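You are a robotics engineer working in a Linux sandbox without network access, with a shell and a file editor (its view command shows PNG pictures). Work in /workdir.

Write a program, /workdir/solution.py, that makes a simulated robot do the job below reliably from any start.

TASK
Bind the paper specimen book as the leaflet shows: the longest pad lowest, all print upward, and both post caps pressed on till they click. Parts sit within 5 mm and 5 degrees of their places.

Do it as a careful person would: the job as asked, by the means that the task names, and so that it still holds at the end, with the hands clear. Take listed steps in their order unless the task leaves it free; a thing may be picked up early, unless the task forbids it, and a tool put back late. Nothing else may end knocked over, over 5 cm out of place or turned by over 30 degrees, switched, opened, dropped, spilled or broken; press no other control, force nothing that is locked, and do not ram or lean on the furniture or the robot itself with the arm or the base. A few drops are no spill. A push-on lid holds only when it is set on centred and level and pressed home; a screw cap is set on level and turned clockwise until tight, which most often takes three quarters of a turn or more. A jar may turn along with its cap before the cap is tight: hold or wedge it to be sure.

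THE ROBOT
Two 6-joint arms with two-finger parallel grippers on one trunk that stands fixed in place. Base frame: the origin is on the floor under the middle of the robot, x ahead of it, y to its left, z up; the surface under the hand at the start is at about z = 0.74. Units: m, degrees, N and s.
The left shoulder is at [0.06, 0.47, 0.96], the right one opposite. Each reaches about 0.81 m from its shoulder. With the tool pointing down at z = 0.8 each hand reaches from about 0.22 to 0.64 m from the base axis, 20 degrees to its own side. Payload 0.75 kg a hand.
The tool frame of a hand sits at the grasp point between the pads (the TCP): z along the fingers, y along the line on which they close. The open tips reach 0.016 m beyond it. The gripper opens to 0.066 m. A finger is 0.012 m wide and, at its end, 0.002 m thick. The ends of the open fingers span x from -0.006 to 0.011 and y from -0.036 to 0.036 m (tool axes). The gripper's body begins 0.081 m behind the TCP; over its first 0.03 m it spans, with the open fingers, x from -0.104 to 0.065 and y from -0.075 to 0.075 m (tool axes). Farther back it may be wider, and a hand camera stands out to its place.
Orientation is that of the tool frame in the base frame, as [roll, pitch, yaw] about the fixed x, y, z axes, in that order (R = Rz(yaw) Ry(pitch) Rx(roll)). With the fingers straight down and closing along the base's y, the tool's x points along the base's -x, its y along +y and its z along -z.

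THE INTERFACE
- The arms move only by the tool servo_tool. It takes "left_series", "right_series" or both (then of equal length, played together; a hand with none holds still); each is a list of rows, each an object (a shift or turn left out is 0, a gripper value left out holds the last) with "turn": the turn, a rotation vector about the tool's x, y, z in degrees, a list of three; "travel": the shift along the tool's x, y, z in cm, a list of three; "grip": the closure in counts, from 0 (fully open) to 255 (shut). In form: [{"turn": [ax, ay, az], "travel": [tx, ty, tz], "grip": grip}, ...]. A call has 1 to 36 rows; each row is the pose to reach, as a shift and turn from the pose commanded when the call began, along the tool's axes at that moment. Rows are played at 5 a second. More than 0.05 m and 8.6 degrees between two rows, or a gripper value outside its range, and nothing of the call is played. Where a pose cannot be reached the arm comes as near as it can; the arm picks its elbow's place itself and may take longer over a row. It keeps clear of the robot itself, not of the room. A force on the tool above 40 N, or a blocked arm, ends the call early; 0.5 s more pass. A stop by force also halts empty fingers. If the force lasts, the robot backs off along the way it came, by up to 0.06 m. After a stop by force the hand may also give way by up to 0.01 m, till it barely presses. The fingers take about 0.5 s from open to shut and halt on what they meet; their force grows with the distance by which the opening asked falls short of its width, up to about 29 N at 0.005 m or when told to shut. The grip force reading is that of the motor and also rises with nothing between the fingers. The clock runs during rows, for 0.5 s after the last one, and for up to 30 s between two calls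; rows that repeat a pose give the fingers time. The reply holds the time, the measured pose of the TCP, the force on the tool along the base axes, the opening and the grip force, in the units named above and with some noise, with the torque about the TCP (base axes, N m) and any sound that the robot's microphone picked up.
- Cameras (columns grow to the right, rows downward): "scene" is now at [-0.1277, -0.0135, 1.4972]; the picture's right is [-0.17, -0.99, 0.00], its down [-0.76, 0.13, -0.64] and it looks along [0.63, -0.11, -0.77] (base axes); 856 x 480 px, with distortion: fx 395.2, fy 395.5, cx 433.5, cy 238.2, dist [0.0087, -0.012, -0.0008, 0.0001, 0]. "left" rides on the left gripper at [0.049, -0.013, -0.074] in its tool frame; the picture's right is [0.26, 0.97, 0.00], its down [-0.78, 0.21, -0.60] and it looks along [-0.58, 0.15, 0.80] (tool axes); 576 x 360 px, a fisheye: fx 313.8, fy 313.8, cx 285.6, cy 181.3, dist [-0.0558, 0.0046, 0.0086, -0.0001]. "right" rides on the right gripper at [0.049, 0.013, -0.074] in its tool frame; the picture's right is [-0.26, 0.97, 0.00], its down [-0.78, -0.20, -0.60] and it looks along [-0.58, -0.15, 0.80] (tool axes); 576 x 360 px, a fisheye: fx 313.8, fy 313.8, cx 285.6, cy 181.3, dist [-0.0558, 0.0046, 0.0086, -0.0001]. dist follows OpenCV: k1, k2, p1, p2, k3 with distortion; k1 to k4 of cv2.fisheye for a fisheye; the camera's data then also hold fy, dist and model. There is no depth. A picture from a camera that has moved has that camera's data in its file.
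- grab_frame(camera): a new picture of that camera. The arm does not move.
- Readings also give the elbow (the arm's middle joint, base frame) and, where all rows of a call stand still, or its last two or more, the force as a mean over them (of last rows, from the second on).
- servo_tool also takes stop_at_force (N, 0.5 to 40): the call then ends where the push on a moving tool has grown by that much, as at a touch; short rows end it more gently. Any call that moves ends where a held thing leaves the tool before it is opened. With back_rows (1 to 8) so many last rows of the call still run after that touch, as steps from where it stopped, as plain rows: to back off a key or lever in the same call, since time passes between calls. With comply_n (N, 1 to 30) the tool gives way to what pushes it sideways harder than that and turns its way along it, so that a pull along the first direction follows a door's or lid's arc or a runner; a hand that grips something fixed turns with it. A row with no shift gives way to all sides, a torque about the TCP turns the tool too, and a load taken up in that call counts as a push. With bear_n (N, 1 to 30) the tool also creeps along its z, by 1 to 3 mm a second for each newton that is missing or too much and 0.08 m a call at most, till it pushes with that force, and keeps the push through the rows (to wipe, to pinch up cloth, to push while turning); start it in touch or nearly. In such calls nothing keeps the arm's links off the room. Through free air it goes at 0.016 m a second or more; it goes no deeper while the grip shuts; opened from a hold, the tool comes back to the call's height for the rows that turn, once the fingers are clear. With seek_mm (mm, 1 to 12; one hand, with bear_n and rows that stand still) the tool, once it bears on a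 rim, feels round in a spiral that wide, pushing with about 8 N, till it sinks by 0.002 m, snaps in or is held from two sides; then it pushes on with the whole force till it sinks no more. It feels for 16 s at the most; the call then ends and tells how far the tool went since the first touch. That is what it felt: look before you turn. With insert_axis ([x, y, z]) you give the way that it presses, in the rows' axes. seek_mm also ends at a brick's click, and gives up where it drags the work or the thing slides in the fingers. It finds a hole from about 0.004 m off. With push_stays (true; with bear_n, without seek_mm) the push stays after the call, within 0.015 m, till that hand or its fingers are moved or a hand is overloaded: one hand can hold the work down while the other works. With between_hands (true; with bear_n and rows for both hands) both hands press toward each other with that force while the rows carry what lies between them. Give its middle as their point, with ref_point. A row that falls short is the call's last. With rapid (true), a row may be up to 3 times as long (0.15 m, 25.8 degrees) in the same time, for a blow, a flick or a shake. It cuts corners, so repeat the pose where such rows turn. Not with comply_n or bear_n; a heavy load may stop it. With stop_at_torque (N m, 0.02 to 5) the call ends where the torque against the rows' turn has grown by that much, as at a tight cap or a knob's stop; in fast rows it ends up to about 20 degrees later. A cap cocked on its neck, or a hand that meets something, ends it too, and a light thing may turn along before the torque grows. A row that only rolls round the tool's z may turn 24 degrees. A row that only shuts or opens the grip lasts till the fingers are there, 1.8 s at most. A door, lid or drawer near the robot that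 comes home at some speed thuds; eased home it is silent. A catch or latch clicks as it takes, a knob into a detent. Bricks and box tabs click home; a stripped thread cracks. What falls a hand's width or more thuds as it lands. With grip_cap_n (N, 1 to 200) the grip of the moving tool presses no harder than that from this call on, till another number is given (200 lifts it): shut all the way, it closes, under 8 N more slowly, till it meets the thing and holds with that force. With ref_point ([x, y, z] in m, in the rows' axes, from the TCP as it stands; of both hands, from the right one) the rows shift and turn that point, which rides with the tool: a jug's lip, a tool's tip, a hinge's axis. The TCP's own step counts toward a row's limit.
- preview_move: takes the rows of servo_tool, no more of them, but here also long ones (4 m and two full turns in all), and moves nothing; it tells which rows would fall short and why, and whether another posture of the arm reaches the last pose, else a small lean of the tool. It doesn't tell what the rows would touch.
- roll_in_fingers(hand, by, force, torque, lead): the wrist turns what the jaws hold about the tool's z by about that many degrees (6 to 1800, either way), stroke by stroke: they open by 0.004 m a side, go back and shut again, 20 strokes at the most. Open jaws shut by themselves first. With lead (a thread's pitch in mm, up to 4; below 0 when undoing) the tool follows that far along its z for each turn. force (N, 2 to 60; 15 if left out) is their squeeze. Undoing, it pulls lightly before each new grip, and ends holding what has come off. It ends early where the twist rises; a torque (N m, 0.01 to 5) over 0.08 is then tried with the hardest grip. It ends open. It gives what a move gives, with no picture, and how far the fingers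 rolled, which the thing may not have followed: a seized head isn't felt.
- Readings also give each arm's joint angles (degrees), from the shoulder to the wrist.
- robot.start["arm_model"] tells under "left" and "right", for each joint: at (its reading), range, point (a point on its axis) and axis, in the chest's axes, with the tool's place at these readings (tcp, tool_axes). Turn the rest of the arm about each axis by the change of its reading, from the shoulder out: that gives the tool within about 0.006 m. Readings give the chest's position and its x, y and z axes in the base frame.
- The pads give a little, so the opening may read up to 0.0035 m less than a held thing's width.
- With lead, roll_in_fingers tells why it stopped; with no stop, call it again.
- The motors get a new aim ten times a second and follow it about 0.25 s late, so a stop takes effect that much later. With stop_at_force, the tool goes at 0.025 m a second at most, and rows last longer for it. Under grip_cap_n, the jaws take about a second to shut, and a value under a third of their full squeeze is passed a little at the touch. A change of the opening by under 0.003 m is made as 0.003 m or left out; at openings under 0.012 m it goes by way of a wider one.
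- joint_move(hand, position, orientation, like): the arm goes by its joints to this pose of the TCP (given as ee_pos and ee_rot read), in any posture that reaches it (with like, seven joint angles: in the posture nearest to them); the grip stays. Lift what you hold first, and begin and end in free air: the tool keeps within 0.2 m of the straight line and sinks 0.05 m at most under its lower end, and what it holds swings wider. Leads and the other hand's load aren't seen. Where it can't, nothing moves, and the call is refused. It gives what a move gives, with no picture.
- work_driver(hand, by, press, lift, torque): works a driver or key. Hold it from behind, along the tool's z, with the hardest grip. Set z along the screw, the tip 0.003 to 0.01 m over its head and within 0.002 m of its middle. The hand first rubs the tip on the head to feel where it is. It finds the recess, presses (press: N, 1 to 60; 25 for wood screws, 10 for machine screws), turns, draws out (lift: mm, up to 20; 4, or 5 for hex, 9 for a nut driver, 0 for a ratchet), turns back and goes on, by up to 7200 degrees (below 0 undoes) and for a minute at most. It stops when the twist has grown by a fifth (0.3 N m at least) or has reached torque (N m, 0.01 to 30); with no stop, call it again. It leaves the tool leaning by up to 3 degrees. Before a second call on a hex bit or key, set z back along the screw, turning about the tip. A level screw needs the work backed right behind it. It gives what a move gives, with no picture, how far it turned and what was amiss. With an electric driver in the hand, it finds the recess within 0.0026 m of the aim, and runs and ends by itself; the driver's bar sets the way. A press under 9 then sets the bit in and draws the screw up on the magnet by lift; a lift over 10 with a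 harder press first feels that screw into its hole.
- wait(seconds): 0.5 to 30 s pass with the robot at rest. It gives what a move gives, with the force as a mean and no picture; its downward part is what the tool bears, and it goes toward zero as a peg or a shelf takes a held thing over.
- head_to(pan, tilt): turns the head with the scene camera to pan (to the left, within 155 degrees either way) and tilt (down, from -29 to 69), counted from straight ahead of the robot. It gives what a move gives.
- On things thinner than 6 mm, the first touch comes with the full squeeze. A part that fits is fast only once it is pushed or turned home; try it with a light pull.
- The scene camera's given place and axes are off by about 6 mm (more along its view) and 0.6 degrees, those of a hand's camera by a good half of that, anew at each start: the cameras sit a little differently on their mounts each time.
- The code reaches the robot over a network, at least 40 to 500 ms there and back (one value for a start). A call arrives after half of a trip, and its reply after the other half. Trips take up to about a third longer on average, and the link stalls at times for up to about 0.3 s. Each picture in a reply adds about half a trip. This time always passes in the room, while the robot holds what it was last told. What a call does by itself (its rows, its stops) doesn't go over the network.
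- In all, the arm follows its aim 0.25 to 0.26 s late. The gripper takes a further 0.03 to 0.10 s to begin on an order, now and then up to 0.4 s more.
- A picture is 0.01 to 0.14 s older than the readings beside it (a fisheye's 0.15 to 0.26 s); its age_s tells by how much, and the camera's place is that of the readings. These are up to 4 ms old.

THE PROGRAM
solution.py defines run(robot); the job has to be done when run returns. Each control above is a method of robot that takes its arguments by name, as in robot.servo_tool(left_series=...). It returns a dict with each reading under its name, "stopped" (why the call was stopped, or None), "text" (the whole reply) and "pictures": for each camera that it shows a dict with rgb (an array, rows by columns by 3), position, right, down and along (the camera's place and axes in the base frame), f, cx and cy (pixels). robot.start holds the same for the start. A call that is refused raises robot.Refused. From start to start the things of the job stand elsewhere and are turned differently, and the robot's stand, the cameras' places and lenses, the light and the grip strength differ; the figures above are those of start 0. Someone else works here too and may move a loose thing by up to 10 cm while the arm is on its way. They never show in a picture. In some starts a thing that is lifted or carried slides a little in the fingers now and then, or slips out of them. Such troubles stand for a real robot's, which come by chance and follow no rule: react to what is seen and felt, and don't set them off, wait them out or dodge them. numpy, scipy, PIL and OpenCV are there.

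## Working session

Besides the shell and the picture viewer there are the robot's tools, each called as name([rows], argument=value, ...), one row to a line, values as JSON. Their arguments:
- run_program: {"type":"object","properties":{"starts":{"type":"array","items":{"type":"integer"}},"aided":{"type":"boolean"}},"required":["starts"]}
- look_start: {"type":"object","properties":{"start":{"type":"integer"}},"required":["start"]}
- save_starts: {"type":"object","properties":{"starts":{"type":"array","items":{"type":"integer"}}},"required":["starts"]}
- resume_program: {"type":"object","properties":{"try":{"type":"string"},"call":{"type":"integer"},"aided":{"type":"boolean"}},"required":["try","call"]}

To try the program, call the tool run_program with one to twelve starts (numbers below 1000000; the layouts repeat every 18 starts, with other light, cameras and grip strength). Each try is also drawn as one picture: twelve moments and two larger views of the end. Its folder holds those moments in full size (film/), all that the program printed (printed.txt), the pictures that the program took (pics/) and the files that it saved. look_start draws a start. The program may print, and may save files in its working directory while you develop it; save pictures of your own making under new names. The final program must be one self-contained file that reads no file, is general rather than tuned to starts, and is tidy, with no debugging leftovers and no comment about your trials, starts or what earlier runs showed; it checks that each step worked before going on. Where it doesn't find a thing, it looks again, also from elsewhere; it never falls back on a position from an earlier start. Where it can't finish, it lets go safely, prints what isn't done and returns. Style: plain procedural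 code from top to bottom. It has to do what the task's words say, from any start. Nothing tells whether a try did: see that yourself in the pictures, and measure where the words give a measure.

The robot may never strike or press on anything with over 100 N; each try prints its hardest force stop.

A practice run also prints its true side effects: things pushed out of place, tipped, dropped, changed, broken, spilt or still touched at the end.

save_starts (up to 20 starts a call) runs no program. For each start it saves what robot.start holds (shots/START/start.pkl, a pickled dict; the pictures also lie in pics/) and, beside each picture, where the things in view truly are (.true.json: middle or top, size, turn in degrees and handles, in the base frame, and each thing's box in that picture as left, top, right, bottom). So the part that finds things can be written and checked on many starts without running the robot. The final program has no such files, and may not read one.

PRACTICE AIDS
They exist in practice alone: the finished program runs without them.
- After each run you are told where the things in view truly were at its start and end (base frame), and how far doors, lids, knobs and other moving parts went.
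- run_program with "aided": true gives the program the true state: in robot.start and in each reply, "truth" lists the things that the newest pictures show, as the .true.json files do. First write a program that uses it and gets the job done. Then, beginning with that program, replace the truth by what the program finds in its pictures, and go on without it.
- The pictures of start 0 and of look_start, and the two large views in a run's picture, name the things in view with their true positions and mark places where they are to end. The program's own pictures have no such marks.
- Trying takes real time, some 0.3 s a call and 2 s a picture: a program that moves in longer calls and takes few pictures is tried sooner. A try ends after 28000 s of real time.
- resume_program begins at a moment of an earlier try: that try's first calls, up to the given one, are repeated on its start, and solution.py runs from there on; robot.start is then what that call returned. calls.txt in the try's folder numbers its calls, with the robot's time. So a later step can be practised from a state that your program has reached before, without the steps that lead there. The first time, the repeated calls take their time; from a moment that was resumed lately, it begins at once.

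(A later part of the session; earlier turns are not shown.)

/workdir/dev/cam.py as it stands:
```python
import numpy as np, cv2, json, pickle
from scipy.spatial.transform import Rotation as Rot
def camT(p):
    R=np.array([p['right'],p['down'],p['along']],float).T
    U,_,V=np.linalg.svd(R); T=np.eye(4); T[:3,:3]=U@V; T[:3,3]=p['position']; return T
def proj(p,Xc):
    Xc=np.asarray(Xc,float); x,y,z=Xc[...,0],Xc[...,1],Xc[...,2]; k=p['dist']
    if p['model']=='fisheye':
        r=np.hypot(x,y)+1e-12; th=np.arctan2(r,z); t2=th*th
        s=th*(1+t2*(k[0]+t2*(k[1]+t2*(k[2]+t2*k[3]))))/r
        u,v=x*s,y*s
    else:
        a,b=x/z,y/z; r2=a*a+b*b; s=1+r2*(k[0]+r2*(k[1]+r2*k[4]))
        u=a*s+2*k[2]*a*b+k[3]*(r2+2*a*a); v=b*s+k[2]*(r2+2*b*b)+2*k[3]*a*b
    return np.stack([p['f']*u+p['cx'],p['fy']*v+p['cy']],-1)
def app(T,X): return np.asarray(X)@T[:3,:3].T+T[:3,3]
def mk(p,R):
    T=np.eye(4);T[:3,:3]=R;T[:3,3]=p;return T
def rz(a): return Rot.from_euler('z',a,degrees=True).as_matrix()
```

View /workdir/v.png

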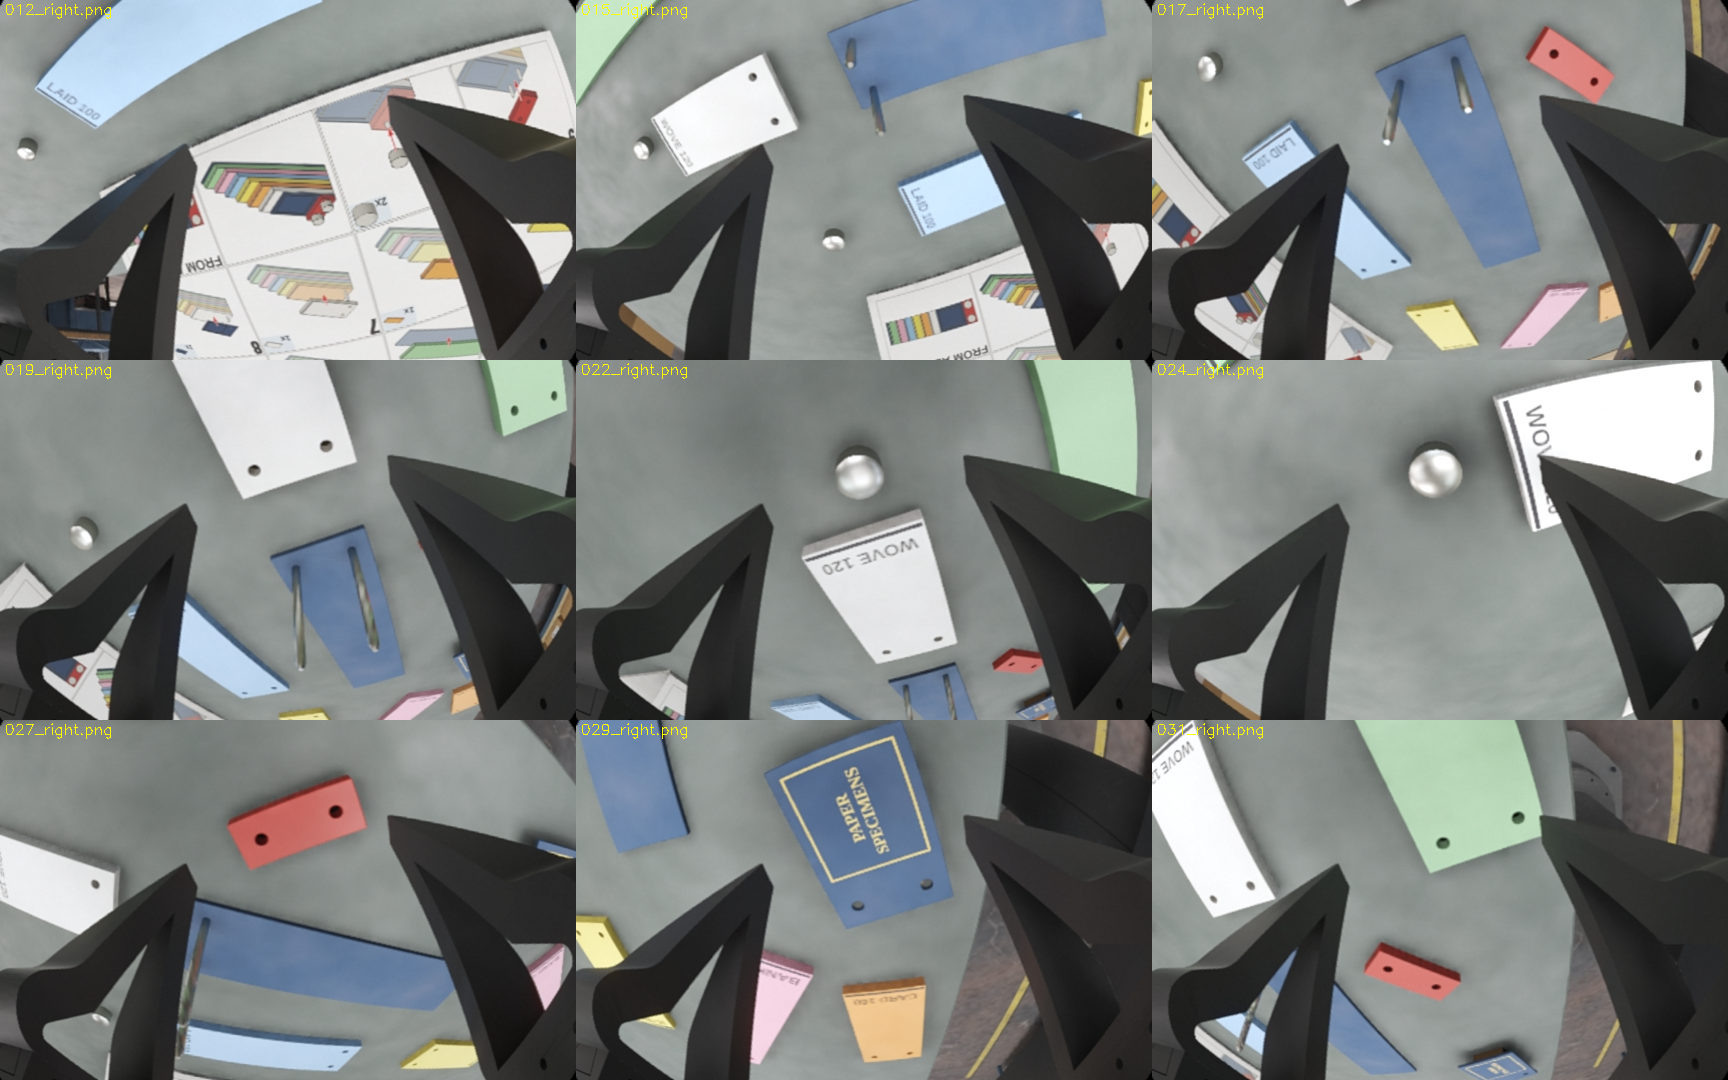

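```bash
cd /workdir; mkdir -p src; cat dev/an5.py | head -30; cat dev/col.py; python - <<'E'
import pickle
d=pickle.load(open('runs/005_start0/log2.pkl','rb'))
print({k:v for k,v in d['log'][3]['r'].items() if 'left' in k})
p=d['log'][3]['pic']; print({k:v for k,v in p.items() if k!='rgb'})
print(d['start']['left_ee_pos'],d['start']['left_ee_rot'])
print([t for t in d['scenes'][0]['truth'] if 'leaflet' in t['name'] or 'rest' in t['name'] or 'cap' in t['name']])
E
```

```text
from vis import *
np.set_printoptions(precision=2,suppress=True,linewidth=200)
out=pickle.load(open('cal.pkl','rb'))
res={}; best={}
for (s,h),o in out.items():
    for e in o['E']:
        p=e['pic']; im=p['rgb'].astype(np.float32); free=prep(p)[1]
        g=np.random.default_rng(0).uniform([0.28,-.5,.74],[0.62,.5,.74],(6000,3)); X=app(np.linalg.inv(e['Tc']),g); u=proj(p,X); ok=(X[:,2]>0.02)&inpic(p,u)
        v=samp(im,u[None,ok])[0]; tab=np.median(v[v.max(1)>80],0)
        for k,T in o['To'].items():
            L,t,ee=DIM[k]; g=np.stack(np.meshgrid(np.linspace(-ee+0.004,L-ee-0.004,12),np.linspace(-0.022,0.022,5),[t]),-1).reshape(-1,3)
            X=app(np.linalg.inv(e['Tc'])@T,g); u=proj(p,X); ok=(X[:,2]>0.02)&inpic(p,u)
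            if ok.sum()<30: continue
            f=samp(free,u[None,ok])[0,:,0]>0.9
            if f.sum()<30: continue
            c=np.median(samp(im,u[None,ok])[0][f],0); v=np.log(c/tab); res.setdefault(k,[]).append([v[0]-v[1],v[2]-v[1],v.mean(),tab.mean()])
            d=np.linalg.norm(X,axis=1).mean()+0.3*(1-f.sum()/60)
            if e['res']<0.2 and d<best.get(k,(9,))[0]: best[k]=(d,p,np.linalg.inv(e['Tc'])@T)
for k,v in res.items(): print(k,len(v),*np.percentile(v,[3,50,97],axis=0))
ims=[]
for k,(d,p,T) in best.items():
    L,t,e=DIM[k]; xs=np.arange(-0.02,0.2,0.00025); ys=np.arange(0.034,-0.034,-0.00025)
    g=np.stack(np.meshgrid(xs,ys,[t]),-1)[:,:,0]; im=samp(p['rgb'],proj(p,app(T,g)))[...,::-1].copy()
    for P in rim(k)[0]: cv2.circle(im,(int(round((P[0]+0.02)/0.00025)),int(round((0.034-P[1])/0.00025))),1,(0,0,255),-1)
    ims.append(im)
ims.append(ims[0]*0)
cv2.imwrite('v.png',np.vstack([np.hstack(ims[i:i+2]) for i in range(0,10,2)]))
import sys; sys.path.insert(0,'dev')
from cam import *
np.set_printoptions(precision=2,suppress=True,linewidth=200)
res={}
for s in range(18):
    d=pickle.load(open(f'shots/{s}/start.pkl','rb')); p=d['pictures']['scene']; Ti=np.linalg.inv(camT(p))
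    tr=json.load(open(f'shots/{s}/pics/000_scene.true.json'))['things']
    im=p['rgb'].astype(np.float32)
    def samp(X):
        u=proj(p,app(Ti,X)).astype(np.float32); return cv2.remap(im,u[None,:,0],u[None,:,1],cv2.INTER_LINEAR)[0]
    c=np.array([t['centre'] for t in tr if 'pad' in t['name']]); 
    g=np.random.default_rng(0).uniform(c.min(0),c.max(0),(3000,3)); g[:,2]=0.74
    tab=np.median(samp(g),0); print(s,'table',tab,end=' | ')
    for t in tr:
        if 'leaf' in t['name'] or 'rest' in t['name']: continue
        l,w,h=t['size']; z=t['foot_top_z'][1] if t['name']!='back board' else 0.743
        T=mk([*t['centre'][:2],z],rz(t['yaw']))
        X=np.random.default_rng(0).uniform(-1,1,(200,3))*[l*.25,w*.2,0]
        v=np.log(np.median(samp(app(T,X)),0)/tab)
        res.setdefault(t['name'],[]).append([v[0]-v[1],v[2]-v[1],v.mean()])
print()
for k,v in res.items():
    v=np.array(v); m=np.median(v,0); ok=np.abs(v-m)[:,2]<0.4; print(k,m,v[ok].min(0),v[ok].max(0),ok.sum())
{'left_ee_pos': [0.4134, 0.0989, 0.8904], 'left_ee_rot': [179.2, -0.5, -170.1], 'left_contact_force': [-9.8, 10.6, 0.9], 'left_mean force': [-11.17, 11.16, -0.27], 'left_wrist_torque': [0.12, 0.12, -0.06], 'left_opening': 0.066, 'left_finger_force': 0.1, 'left_joint angles': [46.4, 36.4, 0.0, 68.3, 0.0, 76.3, 56.2], 'left_elbow': [0.2159, 0.3072, 1.1659], "left joints allow a turn about the tool's z of": [230.0, -110.0]}
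{'position': array([0.3681, 0.0757, 0.9643]), 'right': array([-0.4186,  0.908 ,  0.0157]), 'down': array([0.7353, 0.3287, 0.5926]), 'along': array([ 0.5329,  0.2596, -0.8054]), 'f': 313.8, 'cx': 285.6, 'cy': 181.3, 'fy': 313.8, 'dist': array([-0.0558,  0.0046,  0.0086, -0.0001]), 'model': 'fisheye', 'age_s': 0.247}
[0.3497, 0.0527, 0.9588] [179.3, -0.5, 179.9]
[{'name': 'post cap', 'centre': [0.423, -0.446, 0.746], 'size': [0.018, 0.018, 0.012], 'yaw': -64.0, 'tilt': 0, 'foot_top_z': [0.74, 0.752]}, {'name': 'post cap', 'centre': [0.567, -0.332, 0.746], 'size': [0.018, 0.018, 0.012], 'yaw': -6.0, 'tilt': 0, 'foot_top_z': [0.74, 0.752]}]
```

save_starts(starts=[18,19,20,21,22,23,24,25,26,27,28,29,30,31,32,33,34,35])

```text
shots/18: start.pkl, pics/000_scene.true.json, pics/000_right.true.json, pics/000_left.true.json
shots/19: start.pkl, pics/000_scene.true.json, pics/000_right.true.json, pics/000_left.true.json
shots/20: start.pkl, pics/000_scene.true.json, pics/000_right.true.json, pics/000_left.true.json
shots/21: start.pkl, pics/000_scene.true.json, pics/000_right.true.json, pics/000_left.true.json
shots/22: start.pkl, pics/000_scene.true.json, pics/000_right.true.json, pics/000_left.true.json
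shots/23: start.pkl, pics/000_scene.true.json, pics/000_right.true.json, pics/000_left.true.json
shots/24: start.pkl, pics/000_scene.true.json, pics/000_right.true.json, pics/000_left.true.json
shots/25: start.pkl, pics/000_scene.true.json, pics/000_right.true.json, pics/000_left.true.json
shots/26: start.pkl, pics/000_scene.true.json, pics/000_right.true.json, pics/000_left.true.json
shots/27: start.pkl, pics/000_scene.true.json, pics/000_right.true.json, pics/000_left.true.json
shots/28: start.pkl, pics/000_scene.true.json, pics/000_right.true.json, pics/000_left.true.json
shots/29: start.pkl, pics/000_scene.true.json, pics/000_right.true.json, pics/000_left.true.json
shots/30: start.pkl, pics/000_scene.true.json, pics/000_right.true.json, pics/000_left.true.json
shots/31: start.pkl, pics/000_scene.true.json, pics/000_right.true.json, pics/000_left.true.json
shots/32: start.pkl, pics/000_scene.true.json, pics/000_right.true.json, pics/000_left.true.json
shots/33: start.pkl, pics/000_scene.true.json, pics/000_right.true.json, pics/000_left.true.json
shots/34: start.pkl, pics/000_scene.true.json, pics/000_right.true.json, pics/000_left.true.json
shots/35: start.pkl, pics/000_scene.true.json, pics/000_right.true.json, pics/000_left.true.json
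```

```bash
cd /workdir; cat > src/p1.py <<'E'
"""Bind the paper specimen book.

The head camera finds the parts. The hand cameras match their edges to a model, which also
calibrates the arms. Each part is brought within reach, threaded on the posts and checked;
the caps are pressed on last. Lengths are in metres and angles in radians.
"""
from types import SimpleNamespace as Record

import cv2
import numpy as np
from scipy.linalg import block_diag
from scipy.spatial.transform import Rotation

MM, DEG = 1e-3, np.pi / 180
inv, norm = np.linalg.inv, np.linalg.norm

# A part's frame lies on its underside, midway between the holes; x points to the tail.
TABLE = 0.74
WIDTH, LEAD, HOLE_Y, HOLE_RADIUS = 56 * MM, 12 * MM, 17.25 * MM, 2.9 * MM
POST_TOP, CAP_RADIUS, CAP_HEIGHT, REST_HEIGHT = 70 * MM, 9 * MM, 12 * MM, 12 * MM
# Name, kind, length and thickness (mm), and the tint against the table that the head camera
# and a hand camera see (log red/green, log blue/green, log brightness), in the leaflet's order.
LAYERS = [
    ("back board", "board", 204, 3, (-.19, .26, -.10), (-.16, .21, -.10)),
    ("green pad", "pad", 200, 8, (-.11, -.14, .34), (-.10, -.11, .27)),
    ("pink pad", "pad", 181, 8, (.21, .09, .49), (.15, .08, .33)),
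    ("blue pad", "pad", 162, 8, (-.08, .12, .43), (-.08, .11, .33)),
    ("yellow pad", "pad", 143, 8, (.08, -.37, .43), (.04, -.22, .33)),
    ("orange pad", "pad", 124, 8, (.24, -.34, .33), (.19, -.21, .19)),
    ("white pad", "pad", 105, 8, (.05, .01, .55), (.03, .02, .43)),
    ("front cover", "cover", 86, 3, (-.15, .23, -.08), (-.16, .21, -.10)),
    ("spine bar", "bar", 24, 8, (.69, -.05, 0), (.56, -.04, 0)),
]

UPPER_ARM, FOREARM, HAND = 0.3058, 0.300, 0.200
FULL_OPENING, TIP_Z, TIP_X = 66 * MM, 16 * MM, 5 * MM


class Setback(Exception):
    """A step did not work, so that the scene has to be looked at afresh."""


# ---------------------------------------------------------------- geometry

def spin_about(axis, angle):
    """Rotation matrices about a coordinate axis, for one angle or an array of them."""
    i, j = (axis + 1) % 3, (axis + 2) % 3
    R = np.zeros(np.shape(angle) + (3, 3))
    R[..., axis, axis] = 1
    R[..., i, i] = R[..., j, j] = np.cos(angle)
    R[..., j, i] = np.sin(angle)
    R[..., i, j] = -R[..., j, i]
    return R


def pose(position=(0, 0, 0), R=np.eye(3)):
    T = np.eye(4)
    T[:3, :3], T[:3, 3] = R, position
    return T


def flat(x, y, z, yaw=0.0):
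    return pose((x, y, z), spin_about(2, yaw))


def pointing_down(yaw, pitch=0.0):
    """Tool axes: the hand camera looks towards yaw, and pitch swings the fingers that way."""
    return spin_about(2, yaw) @ spin_about(1, np.pi - pitch)


def nudge(six):
    return pose(six[:3], cv2.Rodrigues(np.array(six[3:], float))[0])


def as_six(T):
    return np.r_[T[:3, 3], Rotation.from_matrix(T[:3, :3]).as_rotvec()]


def apply(T, points):
    return np.asarray(points) @ T[:3, :3].T + T[:3, 3]


def raised(T, height):
    return pose((0, 0, height)) @ T


def yaw_of(T):
    return np.arctan2(T[1, 0], T[0, 0])


def tilt_of(T):
    return np.arccos(min(1.0, T[2, 2]))


def lattice(*axes):
    return np.stack(np.meshgrid(*axes, indexing="ij"), -1).reshape(-1, len(axes))


def spread(shift, turn):
    """Standard deviations of a pose, from mm and degrees (one value, or one for each axis)."""
    return np.r_[np.ones(3) * shift * MM, np.ones(3) * turn * DEG]


# ---------------------------------------------------------------- arm kinematics

def forward(arm, q):
    """Tool pose for azimuth, shoulder lean, elbow bend, forearm roll, wrist pitch and spin."""
    upper = spin_about(2, q[0]) @ spin_about(1, q[1])
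    fore = upper @ spin_about(1, q[2])
    R = fore @ spin_about(2, q[3]) @ spin_about(1, q[4]) @ spin_about(2, q[5])
    return pose(arm.shoulder + UPPER_ARM * upper[:, 2] + FOREARM * fore[:, 2] + HAND * R[:, 2], R)


def joints_for(arm, T):
    """Joint angles for one tool pose or an array of them; the elbow is straight if too far."""
    wrist = T[..., :3, 3] - HAND * T[..., :3, 2] - arm.shoulder
    cosine = ((wrist ** 2).sum(-1) - UPPER_ARM ** 2 - FOREARM ** 2) / (2 * UPPER_ARM * FOREARM)
    bend = np.arccos(np.clip(cosine, -1, 1))
    lean = (np.arctan2(norm(wrist[..., :2], axis=-1), wrist[..., 2])
            - np.arctan2(FOREARM * np.sin(bend), UPPER_ARM + FOREARM * np.cos(bend)))
    azimuth = np.arctan2(wrist[..., 1], wrist[..., 0])
    M = spin_about(1, -lean - bend) @ spin_about(2, -azimuth) @ T[..., :3, :3]
    return np.stack([azimuth, lean, bend, np.arctan2(M[..., 1, 2], M[..., 0, 2]),
                     np.arccos(np.clip(M[..., 2, 2], -1, 1)),
                     np.arctan2(M[..., 2, 1], -M[..., 2, 0])], -1)


def wrist_radius(q):
    return UPPER_ARM * np.sin(q[1]) + FOREARM * np.sin(q[1] + q[2])


def joint_errors(q, calibration):
    """How far the joints truly stand from their readings: offsets, and sag under the weight."""
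    levers = [wrist_radius(q) / 0.5 - 1, np.sin(q[1] + q[2]) - 0.8, np.sin(q[1] + q[2] + q[4])]
    errors = calibration[:6].copy()
    errors[[1, 2, 4]] += calibration[6:9] * levers
    return errors


# ---------------------------------------------------------------- belief
# One Kalman filter (job.x, job.P) holds the errors of the arms, of their cameras and of the
# parts' poses. A body hangs on a parent: on nothing, on the board or on an arm.

ARM_DRIFT = spread(1.2, 0.3)
LYING = spread([5, 5, 0.2], [0.1, 0.1, 3])


def new_slot(job, sigma):
    job.x = np.r_[job.x, np.zeros(len(sigma))]
    job.P = block_diag(job.P, np.diag(np.square(sigma)))
    return np.arange(len(job.x) - len(sigma), len(job.x))


def new_body(job, kind, sigma, parent=None, anchor=np.eye(4), **more):
    return Record(kind=kind, slot=new_slot(job, sigma), parent=parent, anchor=anchor, **more)


def where(body, x):
    if body is None:
        return np.eye(4)
    own = x[body.slot]
    if body.kind == "arm":
        return forward(body, body.q + joint_errors(body.q, own)) @ nudge(own[9:])
    return where(body.parent, x) @ body.anchor @ nudge(own)


def sensitivity(body, x):
    """How the body shifts and turns about the base origin with each entry of the state."""
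    J = np.zeros((6, len(x)))
    back, link = inv(where(body, x)), body
    while link is not None:
        for i in link.slot:
            moved = x.copy()
            moved[i] += 1e-6
            D = where(body, moved) @ back
            J[:, i] = np.r_[D[:3, 3], D[2, 1], D[0, 2], D[1, 0]] / 1e-6
        link = link.parent
    return J


def assume(job, part, T, sigma, parent=None):
    """Forget what was known of a part and take it to be at T, give or take sigma."""
    part.parent, part.anchor, part.known = parent, inv(where(parent, job.x)) @ T, True
    job.x[part.slot] = job.P[part.slot] = job.P[:, part.slot] = 0
    loosen(job, part, sigma)


def loosen(job, part, sigma):
    job.P[part.slot, part.slot] += np.square(sigma)


def note_pose(job, arm, reading):
    """Take in a reading of the tool pose. The arm's local error drifts as it travels."""
    step = as_six(inv(forward(arm, arm.q)) @ reading)
    keep = np.exp(-(norm(step[:3]) + 0.1 * norm(step[3:])) / 0.15)
    local = arm.slot[9:]
    job.x[local] *= keep
    job.P[local] *= keep
    job.P[:, local] *= keep
    job.P[local, local] += (1 - keep ** 2) * ARM_DRIFT ** 2
    arm.q = joints_for(arm, reading)


def read_pose(reply, side):
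    turn = Rotation.from_euler("xyz", reply[side + "_ee_rot"], degrees=True)
    return pose(reply[side + "_ee_pos"], turn.as_matrix())


def picture_pose(picture):
    axes = np.transpose([picture["right"], picture["down"], picture["along"]])
    return pose(picture["position"], Rotation.from_matrix(axes).as_matrix())


def new_arm(job, side):
    sigma = np.r_[np.array([3, 2.5, 2.5, 5, 2.5, 2.5, 0.7, 0.7, 0.5]) * DEG, ARM_DRIFT]
    arm = new_body(job, "arm", sigma, name=side, grip=0, held=None, lag=np.zeros((2, 6)),
                   shoulder=np.array([0.06, 0.47 if side == "left" else -0.47, 0.96]))
    start = job.robot.start
    arm.aim = read_pose(start, side)
    arm.q, arm.way = joints_for(arm, arm.aim), np.ones(6, int)
    arm.opening = start[side + "_opening"]
    mount = inv(arm.aim) @ picture_pose(start["pictures"][side])
    arm.camera = new_body(job, "camera", spread([2.5, 2.5, 3.5], 0.35), arm, mount)
    arm.fingers = new_body(job, "fingers", spread(0.2, 0.1), arm, name="fingers",
                           rim=finger_rim())
    return arm


def new_part(job, name, kind, low, high, tints=None):
    part = new_body(job, kind, LYING, name=name, low=np.array(low), high=np.array(high),
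                    tints=tints, known=False, bound=False, rests_on=0.0)
    part.rim = cap_rim() if kind == "cap" else layer_rim(part)
    return part


def new_job(robot):
    job = Record(robot=robot, x=np.zeros(0), P=np.zeros((0, 0)), leaflet=None, free=None)
    job.arms = [new_arm(job, side) for side in ("left", "right")]
    job.parts = [new_part(job, name, kind, (-LEAD, -WIDTH / 2, 0),
                          (length * MM - LEAD, WIDTH / 2, thickness * MM), tints)
                 for name, kind, length, thickness, *tints in LAYERS]
    job.parts += [new_part(job, name, "cap", (-CAP_RADIUS, -CAP_RADIUS, 0),
                           (CAP_RADIUS, CAP_RADIUS, CAP_HEIGHT))
                  for name in ("first cap", "second cap")]
    job.board = job.parts[0]
    return job


E
cat > src/p2.py <<'E'
# ---------------------------------------------------------------- pictures

def project(picture, points):
    """Pixels of points given in the camera's frame."""
    x, y, z = np.moveaxis(points, -1, 0)
    k = picture["dist"]
    if picture["model"] == "fisheye":
        r = np.hypot(x, y) + 1e-12
        angle = np.arctan2(r, z)
        bent = angle * np.polyval([k[3], k[2], k[1], k[0], 1], np.minimum(angle, 1.5) ** 2)
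        u, v = x * bent / r, y * bent / r
    else:
        a, b = x / np.maximum(z, 1e-3), y / np.maximum(z, 1e-3)
        r2 = np.minimum(a * a + b * b, 3)
        scale = np.polyval([k[4], k[1], k[0], 1], r2)
        u = a * scale + 2 * k[2] * a * b + k[3] * (r2 + 2 * a * a)
        v = b * scale + 2 * k[3] * a * b + k[2] * (r2 + 2 * b * b)
    return np.stack([picture["f"] * u + picture["cx"], picture["fy"] * v + picture["cy"]], -1)


def sample(image, pixels):
    """Image values at a list or a table of pixels; zero outside of the image."""
    table = np.clip(pixels, -9, 3000).astype(np.float32).reshape(-1, pixels.shape[-2], 2)
    values = cv2.remap(image, table[..., 0], table[..., 1], cv2.INTER_LINEAR)
    return values.reshape(pixels.shape[:-1] + image.shape[2:])


def blurred(image, sigma):
    return cv2.GaussianBlur(image, (0, 0), sigma)


def tint_of(colours, table_colour):
    logs = np.log((colours + 2) / (table_colour + 2))
    return np.stack([logs[..., 0] - logs[..., 1], logs[..., 2] - logs[..., 1], logs.mean(-1)], -1)


def tint_distance(tints, other):
    return norm((tints - np.float32(other)) * np.float32([1, 1, 0.35]), axis=-1)


def hidden(job, x, eye, points, seen=None, margin=1.5 * MM):
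    """Which points lie behind some part other than the one that is seen."""
    covered = np.zeros(len(points), bool)
    for part in job.parts:
        if part.known and part is not seen:
            back = inv(where(part, x))
            start = apply(back, eye)
            ray = apply(back, points) - start + 1e-12
            grow = np.array([margin, margin, -0.8 * MM])
            ends = (np.array([part.low - grow, part.high + grow])[:, None] - start) / ray
            enter, leave = ends.min(0).max(1), ends.max(0).min(1)
            covered |= (enter < leave) & (enter < 1) & (leave > 0)
    return covered


def new_view(job, picture, camera):
    """Prepare a picture: where it is clear of the robot, and the colour of the table in it."""
    rgb = picture["rgb"].astype(np.float32)
    view = Record(picture=picture, camera=camera, by_hand=camera.parent is not None,
                  scaled={step: blurred(rgb, 0.6 if step < 1 else step) for step in SEARCH_STEPS})
    view.rgb = view.scaled[0.5]
    eye = where(camera, job.x)
    spots = job.free if job.free is not None else lattice(
        np.arange(0.3, 0.6, 0.01), np.arange(-0.3, 0.3, 0.01), [TABLE])
    spots = spots[~hidden(job, job.x, eye[:3, 3], spots)]
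    colours = sample(view.rgb, project(picture, apply(inv(eye), spots)))
    colours = colours[colours.min(1) > 0.45 * np.median(view.rgb.max(2))]
    view.table = np.median(colours if len(colours) > 10 else rgb.reshape(-1, 3), 0)
    dark = np.uint8(view.scaled[1].max(2) < 0.58 * view.table.max())
    dark = cv2.morphologyEx(dark, cv2.MORPH_OPEN, np.ones((7, 7)))
    _, labels, stats, _ = cv2.connectedComponentsWithStats(dark)
    robot = dark * (stats[labels, cv2.CC_STAT_AREA] > 1500)
    view.clear = 1 - cv2.dilate(robot, np.ones((7, 7))).astype(np.float32)
    return view


# ---------------------------------------------------------------- matching edges

SIDES, HOLE_END, TAIL, HOLES = (0, 1), 2, 3, (4, 5)
SEARCH_STEPS = (4, 2, 1, 0.5)


def new_rim(rows):
    """Edge points of a model, from rows of point, tangent, outward direction and group."""
    point, along, outward, group = (np.array(column) for column in zip(*rows))
    return Record(point=point, along=along, outward=outward, group=group)


def circle_rows(centre, radius, count, sense, group):
    return [(centre + radius * np.array([np.cos(a), np.sin(a), 0]), (-np.sin(a), np.cos(a), 0),
             (sense * np.cos(a), sense * np.sin(a), 0), group)
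            for a in np.arange(count) * 2 * np.pi / count]


def layer_rim(part):
    """The rim of a layer's top. On a pad, the printed line stands in for the tail's edge."""
    tail, top = part.high[0], part.high[2]
    tail -= 3.2 * MM if part.kind == "pad" else 0
    rows = []
    for y in np.arange(-24, 25, 3) * MM:
        rows.append(((-LEAD, y, top), (0, 1, 0), (-1, 0, 0), HOLE_END))
        rows.append(((tail, y, top), (0, 1, 0), (1, 0, 0), TAIL))
    for k, sign in enumerate((-1, 1)):
        for x in np.arange(2 * MM - LEAD, tail - 1 * MM, (2 if part.kind == "bar" else 3) * MM):
            rows.append(((x, sign * WIDTH / 2, top), (1, 0, 0), (0, sign, 0), SIDES[k]))
        if part.kind != "board":
            rows += circle_rows(np.array([0, sign * HOLE_Y, top]), HOLE_RADIUS, 12, -1, HOLES[k])
    return new_rim(rows)


def cap_rim():
    return new_rim(circle_rows(np.array([0, 0, CAP_HEIGHT]), CAP_RADIUS, 36, 1, SIDES[0]))


def finger_rim():
    """The outline of the open fingertips."""
    rows = []
    for k, sign in enumerate((-1, 1)):
        y = sign * FULL_OPENING / 2
        for back in np.arange(1.5, 9, 1) * MM:
            rows.append(((-0.5 * MM - 0.17 * back, y, TIP_Z - back), (-0.17, 0, -1),
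                         (0, -sign, 0), 3 * k))
            rows.append(((10.3 * MM + 0.25 * back, y + sign * 0.27 * back, TIP_Z - back),
                         (0.25, sign * 0.27, -1), (1, 0, 0), 3 * k + 1))
        for x in np.arange(2, 8.5, 1) * MM:
            rows.append(((x, y, TIP_Z), (1, 0, 0), (0, -sign, 0), 3 * k + 2))
    return new_rim(rows)


def predict_edges(view, eye, T, rim, pick=slice(None)):
    """Pixels of rim points, the edge's normal there, and the shift along it per motion."""
    points = apply(T, rim.point[pick])
    local = apply(inv(eye), points)
    pixels = project(view.picture, local)
    slope = np.stack([project(view.picture, local + 1e-6 * axis) - pixels
                      for axis in eye[:3, :3]], -1) / 1e-6
    along = np.einsum("nij,nj->ni", slope, rim.along[pick] @ T[:3, :3].T)
    normal = along[:, ::-1] * [1, -1] / norm(along, axis=1, keepdims=True)
    pull = np.einsum("ni,nij->nj", normal, slope)
    gain = (pull * (rim.outward[pick] @ T[:3, :3].T)).sum(1, keepdims=True)
    pull *= np.sign(gain)
    return Record(points=points, pixels=pixels, normal=normal * np.sign(gain),
                  gain=np.abs(gain[:, 0]) * MM, jacobian=np.hstack([pull, np.cross(points, pull)]))


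def face_colour(job, view, x, part):
    """The colour of a layer's top where the picture is thought to show it."""
    spots = lattice(np.linspace(part.low[0] + 3 * MM, part.high[0] - 3 * MM, 30),
                    np.linspace(-25 * MM, 25 * MM, 9), [part.high[2]])
    eye, spots = where(view.camera, x), apply(where(part, x), spots)
    pixels = project(view.picture, apply(inv(eye), spots))
    colours = sample(view.rgb, pixels)
    tints = tint_of(colours, view.table)
    own = tint_distance(tints, part.tints[view.by_hand])
    fits = ((own < 0.22) & (own < tint_distance(tints, (0, 0, 0)))
            & (sample(view.clear, pixels) > 0.99) & ~hidden(job, x, eye[:3, 3], spots, part))
    return np.median(colours[fits], 0) if fits.sum() >= 5 else None


def find_edges(job, view, x, body, step, doubt):
    """Search across the body's predicted edges, up to 14 steps of so many pixels each way."""
    eye, rim = where(view.camera, x), body.rim
    guess = predict_edges(view, eye, where(body, x), rim)
    offsets = step * np.arange(-22, 23)
    pixels = guess.pixels[:, None] + offsets[:, None] * guess.normal[:, None]
    clear = sample(np.ones_like(view.clear) if body.kind == "fingers" else view.clear, pixels) > 0.99
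    testable = clear[:, 18:27].all(1) & (guess.gain > 0.3)
    if body.kind != "fingers":
        testable &= ~hidden(job, x, eye[:3, 3], guess.points, body)
        testable &= ~np.isin(rim.group, HOLES) | ((guess.gain > 1) & (step < 1))
    found = Record(body=body, testable=testable, good=np.zeros(len(testable), bool),
                   pixels=guess.pixels)
    if testable.sum() < 8:
        return found
    profile = sample(view.scaled[step], pixels)
    if body.kind == "fingers":
        like = np.clip(3 - 4 * profile.max(2) / view.table.max(), 0, 1)
        unlike = profile.max(2)
    else:
        colour = face_colour(job, view, x, body)
        if colour is None:
            return found
        unlike = norm(profile - colour, axis=2)
        like = np.exp(-(unlike / 22) ** 2)
    change = np.zeros_like(like)
    change[:, 1:-1] = norm(profile[:, 2:] - profile[:, :-2], axis=2)
    i = np.arange(8, 37)
    reach = 3 * np.sqrt(np.einsum("ni,ij,nj->n", guess.jacobian, doubt, guess.jacobian)) + 2
    reach = np.minimum(reach, 10 * step)[:, None]
    score = (np.minimum(change[:, i], 25 + 0.1 * change[:, i])
             * np.maximum(like[:, i - 3], like[:, i - 4])
             * (unlike[:, i + 3] > unlike[:, i - 3] + 6) * clear[:, i - 4] * clear[:, i + 4]
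             * (change[:, i] >= change[:, i - 1]) * (change[:, i] >= change[:, i + 1])
             * np.exp(-(offsets[i] / reach) ** 2))
    if step >= 1:
        score *= 1 - 0.8 * np.maximum.reduce([like[:, i + k] for k in range(3, 9)])
    best, rows = i[score.argmax(1)], np.arange(len(score))[:, None]
    peak = change[rows, best[:, None] + np.arange(-2, 3)]
    peak = np.maximum(peak - 0.5 * peak[:, 2:3], 0) + 1e-9
    shift = offsets[best] + step * (peak @ np.arange(-2, 3)) / peak.sum(1)
    found.good = testable & (score.max(1) > 3)
    found.pixels = guess.pixels + shift[:, None] * guess.normal
    return found


def misfit(view, x, found):
    """Pixels from each predicted edge point to the one found, and the prediction."""
    guess = predict_edges(view, where(view.camera, x), where(found.body, x), found.body.rim)
    return ((found.pixels - guess.pixels) * guess.normal).sum(1), guess


def fit_bodies(job, view, bodies):
    """Fit the belief to the edges of these bodies, coarse to fine, without changing it yet."""
    x, prior = job.x.copy(), inv(job.P)
    for step in (4, 4, 2, 2, 1, 1, 0.5, 0.5):
        eye_motion = sensitivity(view.camera, x)
        motions = [sensitivity(body, x) - eye_motion for body in bodies]
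        finds = []
        for body, motion in zip(bodies, motions):
            doubt = motion @ job.P @ motion.T
            pull = predict_edges(view, where(view.camera, x), where(body, x), body.rim).jacobian
            needed = np.sqrt(np.einsum("ni,ij,nj->n", pull, doubt, pull).max())
            finds.append(find_edges(job, view, x, body, min(
                [step] + [s for s in SEARCH_STEPS if 3 * s > needed]), doubt))
        for width in (3 * step, 1.5 * step, step):
            information, gradient = prior.copy(), prior @ (job.x - x)
            for found, motion in zip(finds, motions):
                error, guess = misfit(view, x, found)
                group = found.body.rim.group
                sigma = np.full(len(group), 0.6 * step)
                if found.body.kind == "pad":
                    sigma[group == TAIL] += 1.5 * guess.gain[group == TAIL]
                count = np.bincount(group, found.good)[group]
                weight = found.good / (1 + count / 5) / sigma ** 2 / (1 + (error / width) ** 2) ** 2
                weighted = guess.jacobian.T * weight
                information += motion.T @ (weighted @ guess.jacobian) @ motion
                gradient += motion.T @ (weighted @ error)
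            x = x + np.linalg.solve(information, gradient)
    for found in finds:
        found.good &= np.abs(misfit(view, x, found)[0]) < 1.2
    return x, information, finds


def support(found, groups=None):
    """The share of the edge points in view that were found; None if too few are in view."""
    asked = found.testable & (True if groups is None else np.isin(found.body.rim.group, groups))
    return found.good[asked].mean() if asked.sum() >= 8 else None


def agrees(found):
    shares = [support(found, groups) for groups in (SIDES, [HOLE_END, TAIL])]
    return support(found) > 0.55 and all(share is None or share > 0.3 for share in shares)


def match_view(job, view, bodies):
    """Update the belief from a picture. Returns the finds of the bodies that agree with it."""
    bodies = [body for body in bodies
              if find_edges(job, view, job.x, body, 0.5, np.zeros((6, 6))).testable.sum() >= 8]
    while bodies:
        x, information, finds = fit_bodies(job, view, bodies)
        finds = [found for found in finds if support(found) is not None]
        wrong = [found for found in finds if not agrees(found)]
        if not any(found.good.sum() > 5 for found in wrong):
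            job.x, job.P = x, inv(information)
            job.P = (job.P + job.P.T) / 2
            return {found.body.name: found for found in finds if agrees(found)}
        bodies = [found.body for found in finds if agrees(found)]
    return {}


E
cat > dev/lib.py <<'E'
import glob,pickle,json,sys,time
src=''.join(open(f).read() for f in sorted(glob.glob('/workdir/src/p?.py')))
open('/tmp/_all.py','w').write(src)
exec(compile(src,'/tmp/_all.py','exec'))
exec(open('/workdir/dev/dbg.py').read())
np.set_printoptions(precision=2,suppress=True,linewidth=200)
E
cat > dev/dbg.py <<'E'
TRUE_NAME={'back board':'back board','front cover':'front cover','spine bar':'spine bar',**{c+' pad':c+' paper pad' for c in 'green pink blue yellow orange white'.split()}}
def true_poses(job,things):
    out={}
    for part in job.parts:
        c=[t for t in things if t['name']==TRUE_NAME.get(part.name,'post cap')]
        if part.kind=='cap':
            if part.known: c=sorted(c,key=lambda t:norm(np.array(t['centre'])-where(part,job.x)[:3,3]))
            else: c=c[part.name[0]=='s':]
        if c:
            t=c[0]; T=flat(*t['centre'][:2],t['foot_top_z'][0],t['yaw']*DEG); out[part.name]=T@pose((-(part.low[0]+part.high[0])/2,0,0))
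    return out
def drawn(job,view,finds=(),s=2):
    im=cv2.resize(view.picture['rgb'][...,::-1],None,fx=s,fy=s,interpolation=cv2.INTER_CUBIC); eye=where(view.camera,job.x)
    px=lambda u:tuple(np.round(np.clip((u+.5)*s-.5,-99,9999)).astype(int))
    for b in [p for p in job.parts if p.known]+([view.camera.parent.fingers] if view.by_hand and view.camera.parent.grip==0 else []):
        for u in project(view.picture,apply(inv(eye)@where(b,job.x),b.rim.point)): cv2.circle(im,px(u),1,(0,0,255),-1)
    for f in finds:
        for u in f.pixels[f.good]: cv2.circle(im,px(u),1,(0,255,0),-1)
    return im
E
cat > dev/t1.py <<'E'
exec(open('/workdir/dev/lib.py').read())
cal=pickle.load(open('cal.pkl','rb')); rng=np.random.default_rng(0); mode=sys.argv[1]
for s in (0,13):
    d=pickle.load(open(f'runs/005_start{s}/log2.pkl','rb'))
    for h in ('left','right'):
        job=None; errs=[]; t0=time.time()
        for n,(e,Tc) in enumerate((e,e['Tc']) for e in cal[s,h]['E']):
            if job is None or mode=='cold': job=new_job(Record(start=d['start']))
            arm=job.arms[h=='right']; tp=true_poses(job,d['scenes'][0]['truth'])
            if mode=='cold' or n%3==0:
              for p in job.parts[:9]:
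                if p.name in tp: assume(job,p,tp[p.name]@flat(*rng.normal(0,.003,2),0,rng.normal(0,.02)),LYING)
            note_pose(job,arm,picture_pose(e['pic'])@inv(arm.camera.anchor))
            view=new_view(job,e['pic'],arm.camera)
            f=match_view(job,view,[p for p in job.parts if p.known]+[arm.fingers])
            To=cal[s,h]['To']; row=[]
            for k,v in f.items():
                if k=='fingers' or k=='back board': continue
                D=as_six(inv(inv(Tc)@To[TRUE_NAME[k]])@inv(where(arm.camera,job.x))@where(v.body,job.x)); row.append(norm(D[:3])*1000)
            errs.append((len(f),round(max(row+[0]),1)))
            if len(sys.argv)>2 and (s,h,n)==eval(sys.argv[2]): cv2.imwrite('v.png',drawn(job,view,f.values()))
        print(s,h,round((time.time()-t0)/26,2),' '.join(f'{a}:{b}' for a,b in errs)); print('  ',job.x[arm.slot[:9]]/DEG,job.x[arm.camera.slot]/spread(1,1))
E
python dev/t1.py cold; python dev/t1.py warm "(0,'right',5)"
```

```text
0 left 0.4 4:4.4 4:6.1 4:0.3 4:1.8 6:9.6 6:4.2 5:8.2 7:1.4 5:1.7 8:6.9 7:7.1 6:0.8 5:2.8 8:4.1 4:1.5 4:5.3 5:2.2 4:9.9 4:1.8 6:2.9 6:2.2 8:3.9 7:1.3 5:1.9 9:2.2 4:5.3
   [-0.83 -0.22  0.11  1.8  -0.55  1.04  0.    0.    0.  ] [ 4.23  1.41  3.69 -0.03  0.11  0.07]
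0 right 0.46 9:2.2 3:3.8 5:3.7 4:3.8 8:1.4 7:3.1 6:2.3 6:0.8 7:1.4 10:7.3 3:3.0 4:6.7 6:1.4 4:14.3 7:4.4 5:0.5 6:2.9 4:6.6 2:3.8 7:7.7 7:1.1 7:2.3 6:6.4 3:0.9 7:1.9 4:6.4
   [-2.14 -0.06  0.02  3.65  0.47  2.3   0.    0.   -0.  ] [-1.64 -1.45  3.35  0.13 -0.11  0.23]
13 left 0.39 4:16.9 5:3.5 4:4.7 4:4.5 4:2.2 4:3.0 6:2.5 4:4.9 7:6.1 4:3.3 3:18.8 6:2.2 6:5.1 5:2.7 6:4.6 6:16.3 4:3.1 3:2.8 6:45.2 5:3.5 6:3.5 7:9.9 2:4.3 4:8.6 5:3.1 4:10.3
   [-1.74  1.27 -2.38  7.29  0.72 -0.92 -0.01 -0.02 -0.01] [ 1.74 -2.66 -4.92  0.06  0.09 -0.27]
13 right 0.35 6:5.2 2:2.0 4:6.3 9:3.5 3:2.5 4:7.5 7:5.4 2:5.0 3:5.2 3:2.7 6:4.4 8:4.2 2:5.8 2:0.8 3:3.7 6:5.3 6:3.7 6:8.4 8:5.5 4:4.7 7:4.6 5:3.2 4:6.6 8:5.5 5:3.2 4:3.8
   [-0.72  0.23 -0.08 -0.01  1.79 -0.28  0.   -0.   -0.  ] [ 1.98  1.28 -4.83  0.03 -0.03  0.34]
0 left 0.47 4:4.4 4:5.8 3:0.6 5:1.3 6:1.5 6:1.9 5:6.5 7:7.0 6:7.0 9:4.6 7:7.2 5:1.4 7:3.3 9:4.0 4:1.1 4:5.5 5:1.8 4:1.8 4:2.0 6:2.0 6:2.1 8:6.0 8:3.2 6:5.4 8:10.6 4:5.7
   [-0.91  0.14 -0.35  1.64 -0.51  1.25  0.13  0.03  0.26] [ 4.55  1.87  3.85 -0.   -0.07  0.05]
0 right 0.6 9:2.6 2:4.1 5:4.1 3:3.9 9:3.9 8:2.3 6:5.3 6:0.9 7:11.1 9:0.8 3:3.8 4:4.6 8:3.5 5:11.0 7:1.8 4:1.6 6:2.2 5:5.7 3:4.2 7:0.9 7:0.7 9:3.5 8:4.3 3:0.5 7:6.5 4:6.7
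   [-1.29 -0.13 -0.07  3.23  0.43  2.99 -0.35  0.09 -0.04] [-1.06 -1.19  3.61 -0.01 -0.29  0.17]
13 left 0.37 4:16.9 5:1.1 4:15.4 4:3.6 4:2.2 5:2.8 6:2.5 5:4.7 6:1.9 4:3.0 4:7.0 6:2.6 5:4.0 5:3.0 7:3.2 6:7.0 4:1.9 4:3.3 8:80.6 5:3.7 6:2.7 8:6.6 4:3.1 4:3.5 5:3.2 4:3.6
   [-3.12  0.45 -0.33  8.41 -0.08 -0.67  0.4  -0.72 -0.19] [ 1.54 -2.23 -4.76  0.07  0.16 -0.28]
13 right 0.36 6:4.5 2:3.2 4:5.6 9:3.7 3:3.4 4:4.0 7:9.3 2:5.2 3:8.2 3:3.0 6:3.4 8:3.5 3:3.8 2:2.7 3:3.4 7:4.5 6:2.9 6:3.2 8:5.5 3:2.7 7:3.3 6:4.0 3:3.9 6:7.9 5:3.1 6:3.4
   [-0.66  0.51 -0.79  0.54  2.57  0.44 -0.33 -0.58  0.01] [ 2.6   0.83 -4.79 -0.41 -0.25  0.33]
```

View /workdir/v.png

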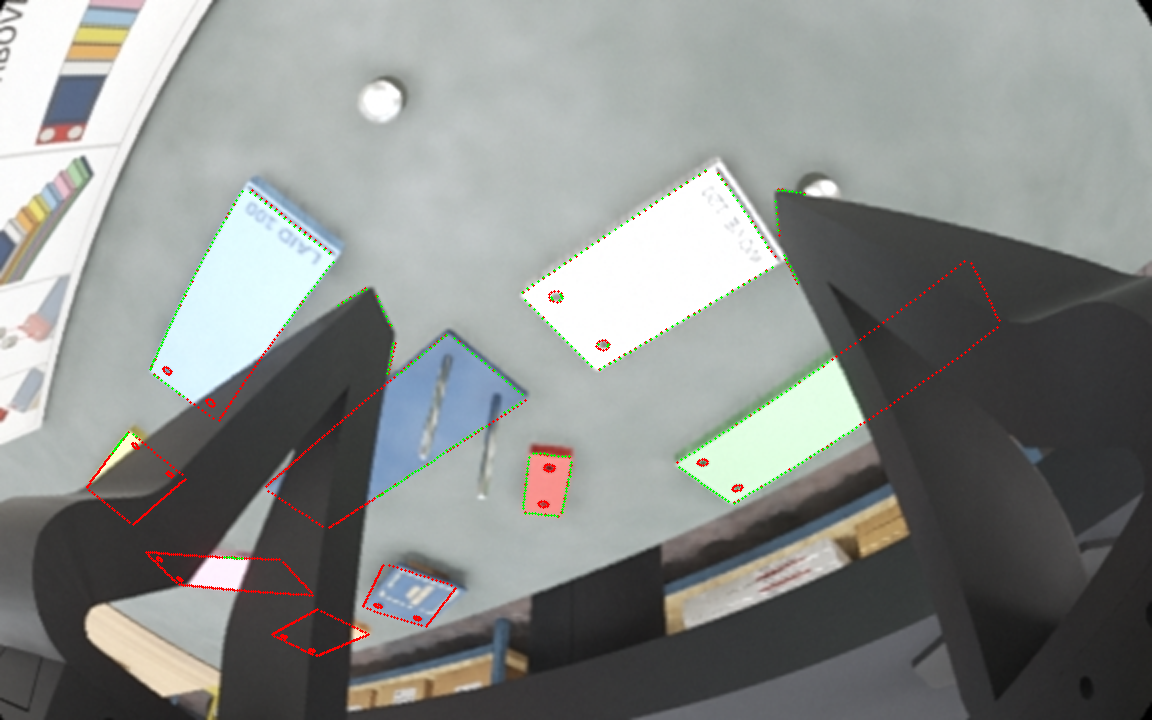

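```bash
cd /workdir; sed -i "s/if k=='fingers' or k=='back board': continue/if k=='fingers' or k=='back board' or any(support(v,[g]) is None for g in (0,1,2)): continue/" dev/t1.py; python dev/t1.py cold; python dev/t1.py warm
```

```text
0 left 0.33 4:2.6 4:5.2 4:0.3 4:0.8 6:5.2 6:1.5 5:4.5 7:1.1 5:1.7 8:3.5 7:0.4 6:0.3 5:1.1 8:1.3 4:1.5 4:5.3 5:2.2 4:1.8 4:1.4 6:1.4 6:2.2 8:1.1 7:1.3 5:1.0 9:2.2 4:5.3
   [-0.83 -0.22  0.11  1.8  -0.55  1.04  0.    0.    0.  ] [ 4.23  1.41  3.69 -0.03  0.11  0.07]
0 right 0.47 9:1.9 3:0 5:3.7 4:3.1 8:1.0 7:2.0 6:1.0 6:0.8 7:0.3 10:0.3 3:0 4:3.9 6:1.4 4:3.2 7:2.8 5:0.5 6:2.9 4:3.1 2:0 7:0.3 7:1.1 7:0.7 6:6.4 3:0.9 7:1.9 4:6.4
   [-2.14 -0.06  0.02  3.65  0.47  2.3   0.    0.   -0.  ] [-1.64 -1.45  3.35  0.13 -0.11  0.23]
13 left 0.49 4:16.9 5:0.8 4:4.7 4:4.5 4:2.2 4:3.0 6:2.5 4:4.5 7:2.6 4:3.3 3:8.8 6:2.1 6:2.1 5:2.7 6:3.2 6:16.3 4:3.1 3:0 6:11.3 5:3.5 6:3.5 7:3.8 2:4.3 4:4.0 5:3.1 4:5.5
   [-1.74  1.27 -2.38  7.29  0.72 -0.92 -0.01 -0.02 -0.01] [ 1.74 -2.66 -4.92  0.06  0.09 -0.27]
13 right 0.35 6:1.4 2:2.0 4:0 9:1.9 3:0 4:3.1 7:3.3 2:0 3:0 3:0 6:4.4 8:0.2 2:0 2:0.8 3:0 6:3.4 6:2.9 6:0.6 8:0.9 4:1.0 7:3.7 5:0.6 4:0 8:1.6 5:3.2 4:0
   [-0.72  0.23 -0.08 -0.01  1.79 -0.28  0.   -0.   -0.  ] [ 1.98  1.28 -4.83  0.03 -0.03  0.34]
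0 left 0.36 4:2.6 4:5.1 3:0.6 5:0.9 6:1.5 6:1.4 5:0.9 7:7.0 6:7.0 9:3.0 7:1.9 5:1.0 7:0.9 9:0.8 4:1.1 4:5.5 5:1.8 4:1.8 4:1.7 6:1.5 6:2.1 8:1.2 8:1.4 6:0.9 8:1.8 4:5.7
   [-0.91  0.14 -0.35  1.64 -0.51  1.25  0.13  0.03  0.26] [ 4.55  1.87  3.85 -0.   -0.07  0.05]
0 right 0.42 9:2.6 2:0 5:4.1 3:3.1 9:1.1 8:1.5 6:0.7 6:0.9 7:0.3 9:0.3 3:0 4:3.5 8:1.1 5:3.5 7:0.9 4:1.6 6:2.2 5:3.2 3:0 7:0.1 7:0.7 9:0.8 8:4.3 3:0.5 7:6.5 4:6.7
   [-1.29 -0.13 -0.07  3.23  0.43  2.99 -0.35  0.09 -0.04] [-1.06 -1.19  3.61 -0.01 -0.29  0.17]
13 left 0.44 4:16.9 5:0.9 4:4.0 4:3.6 4:2.2 5:2.8 6:2.5 5:4.4 6:1.9 4:3.0 4:4.0 6:2.0 5:1.6 5:3.0 7:2.1 6:2.8 4:1.9 4:0 8:11.4 5:3.3 6:2.7 8:3.5 4:3.1 4:3.5 5:3.2 4:3.6
   [-3.12  0.45 -0.33  8.41 -0.08 -0.67  0.4  -0.72 -0.19] [ 1.54 -2.23 -4.76  0.07  0.16 -0.28]
13 right 0.37 6:1.3 2:3.2 4:0 9:1.8 3:0 4:3.4 7:3.7 2:0 3:0 3:0 6:3.4 8:0.2 3:0 2:2.7 3:0 7:3.6 6:2.9 6:0.2 8:1.1 3:0.7 7:3.3 6:0.3 3:0 6:0.4 5:3.1 6:3.4
   [-0.66  0.51 -0.79  0.54  2.57  0.44 -0.33 -0.58  0.01] [ 2.6   0.83 -4.79 -0.41 -0.25  0.33]
```

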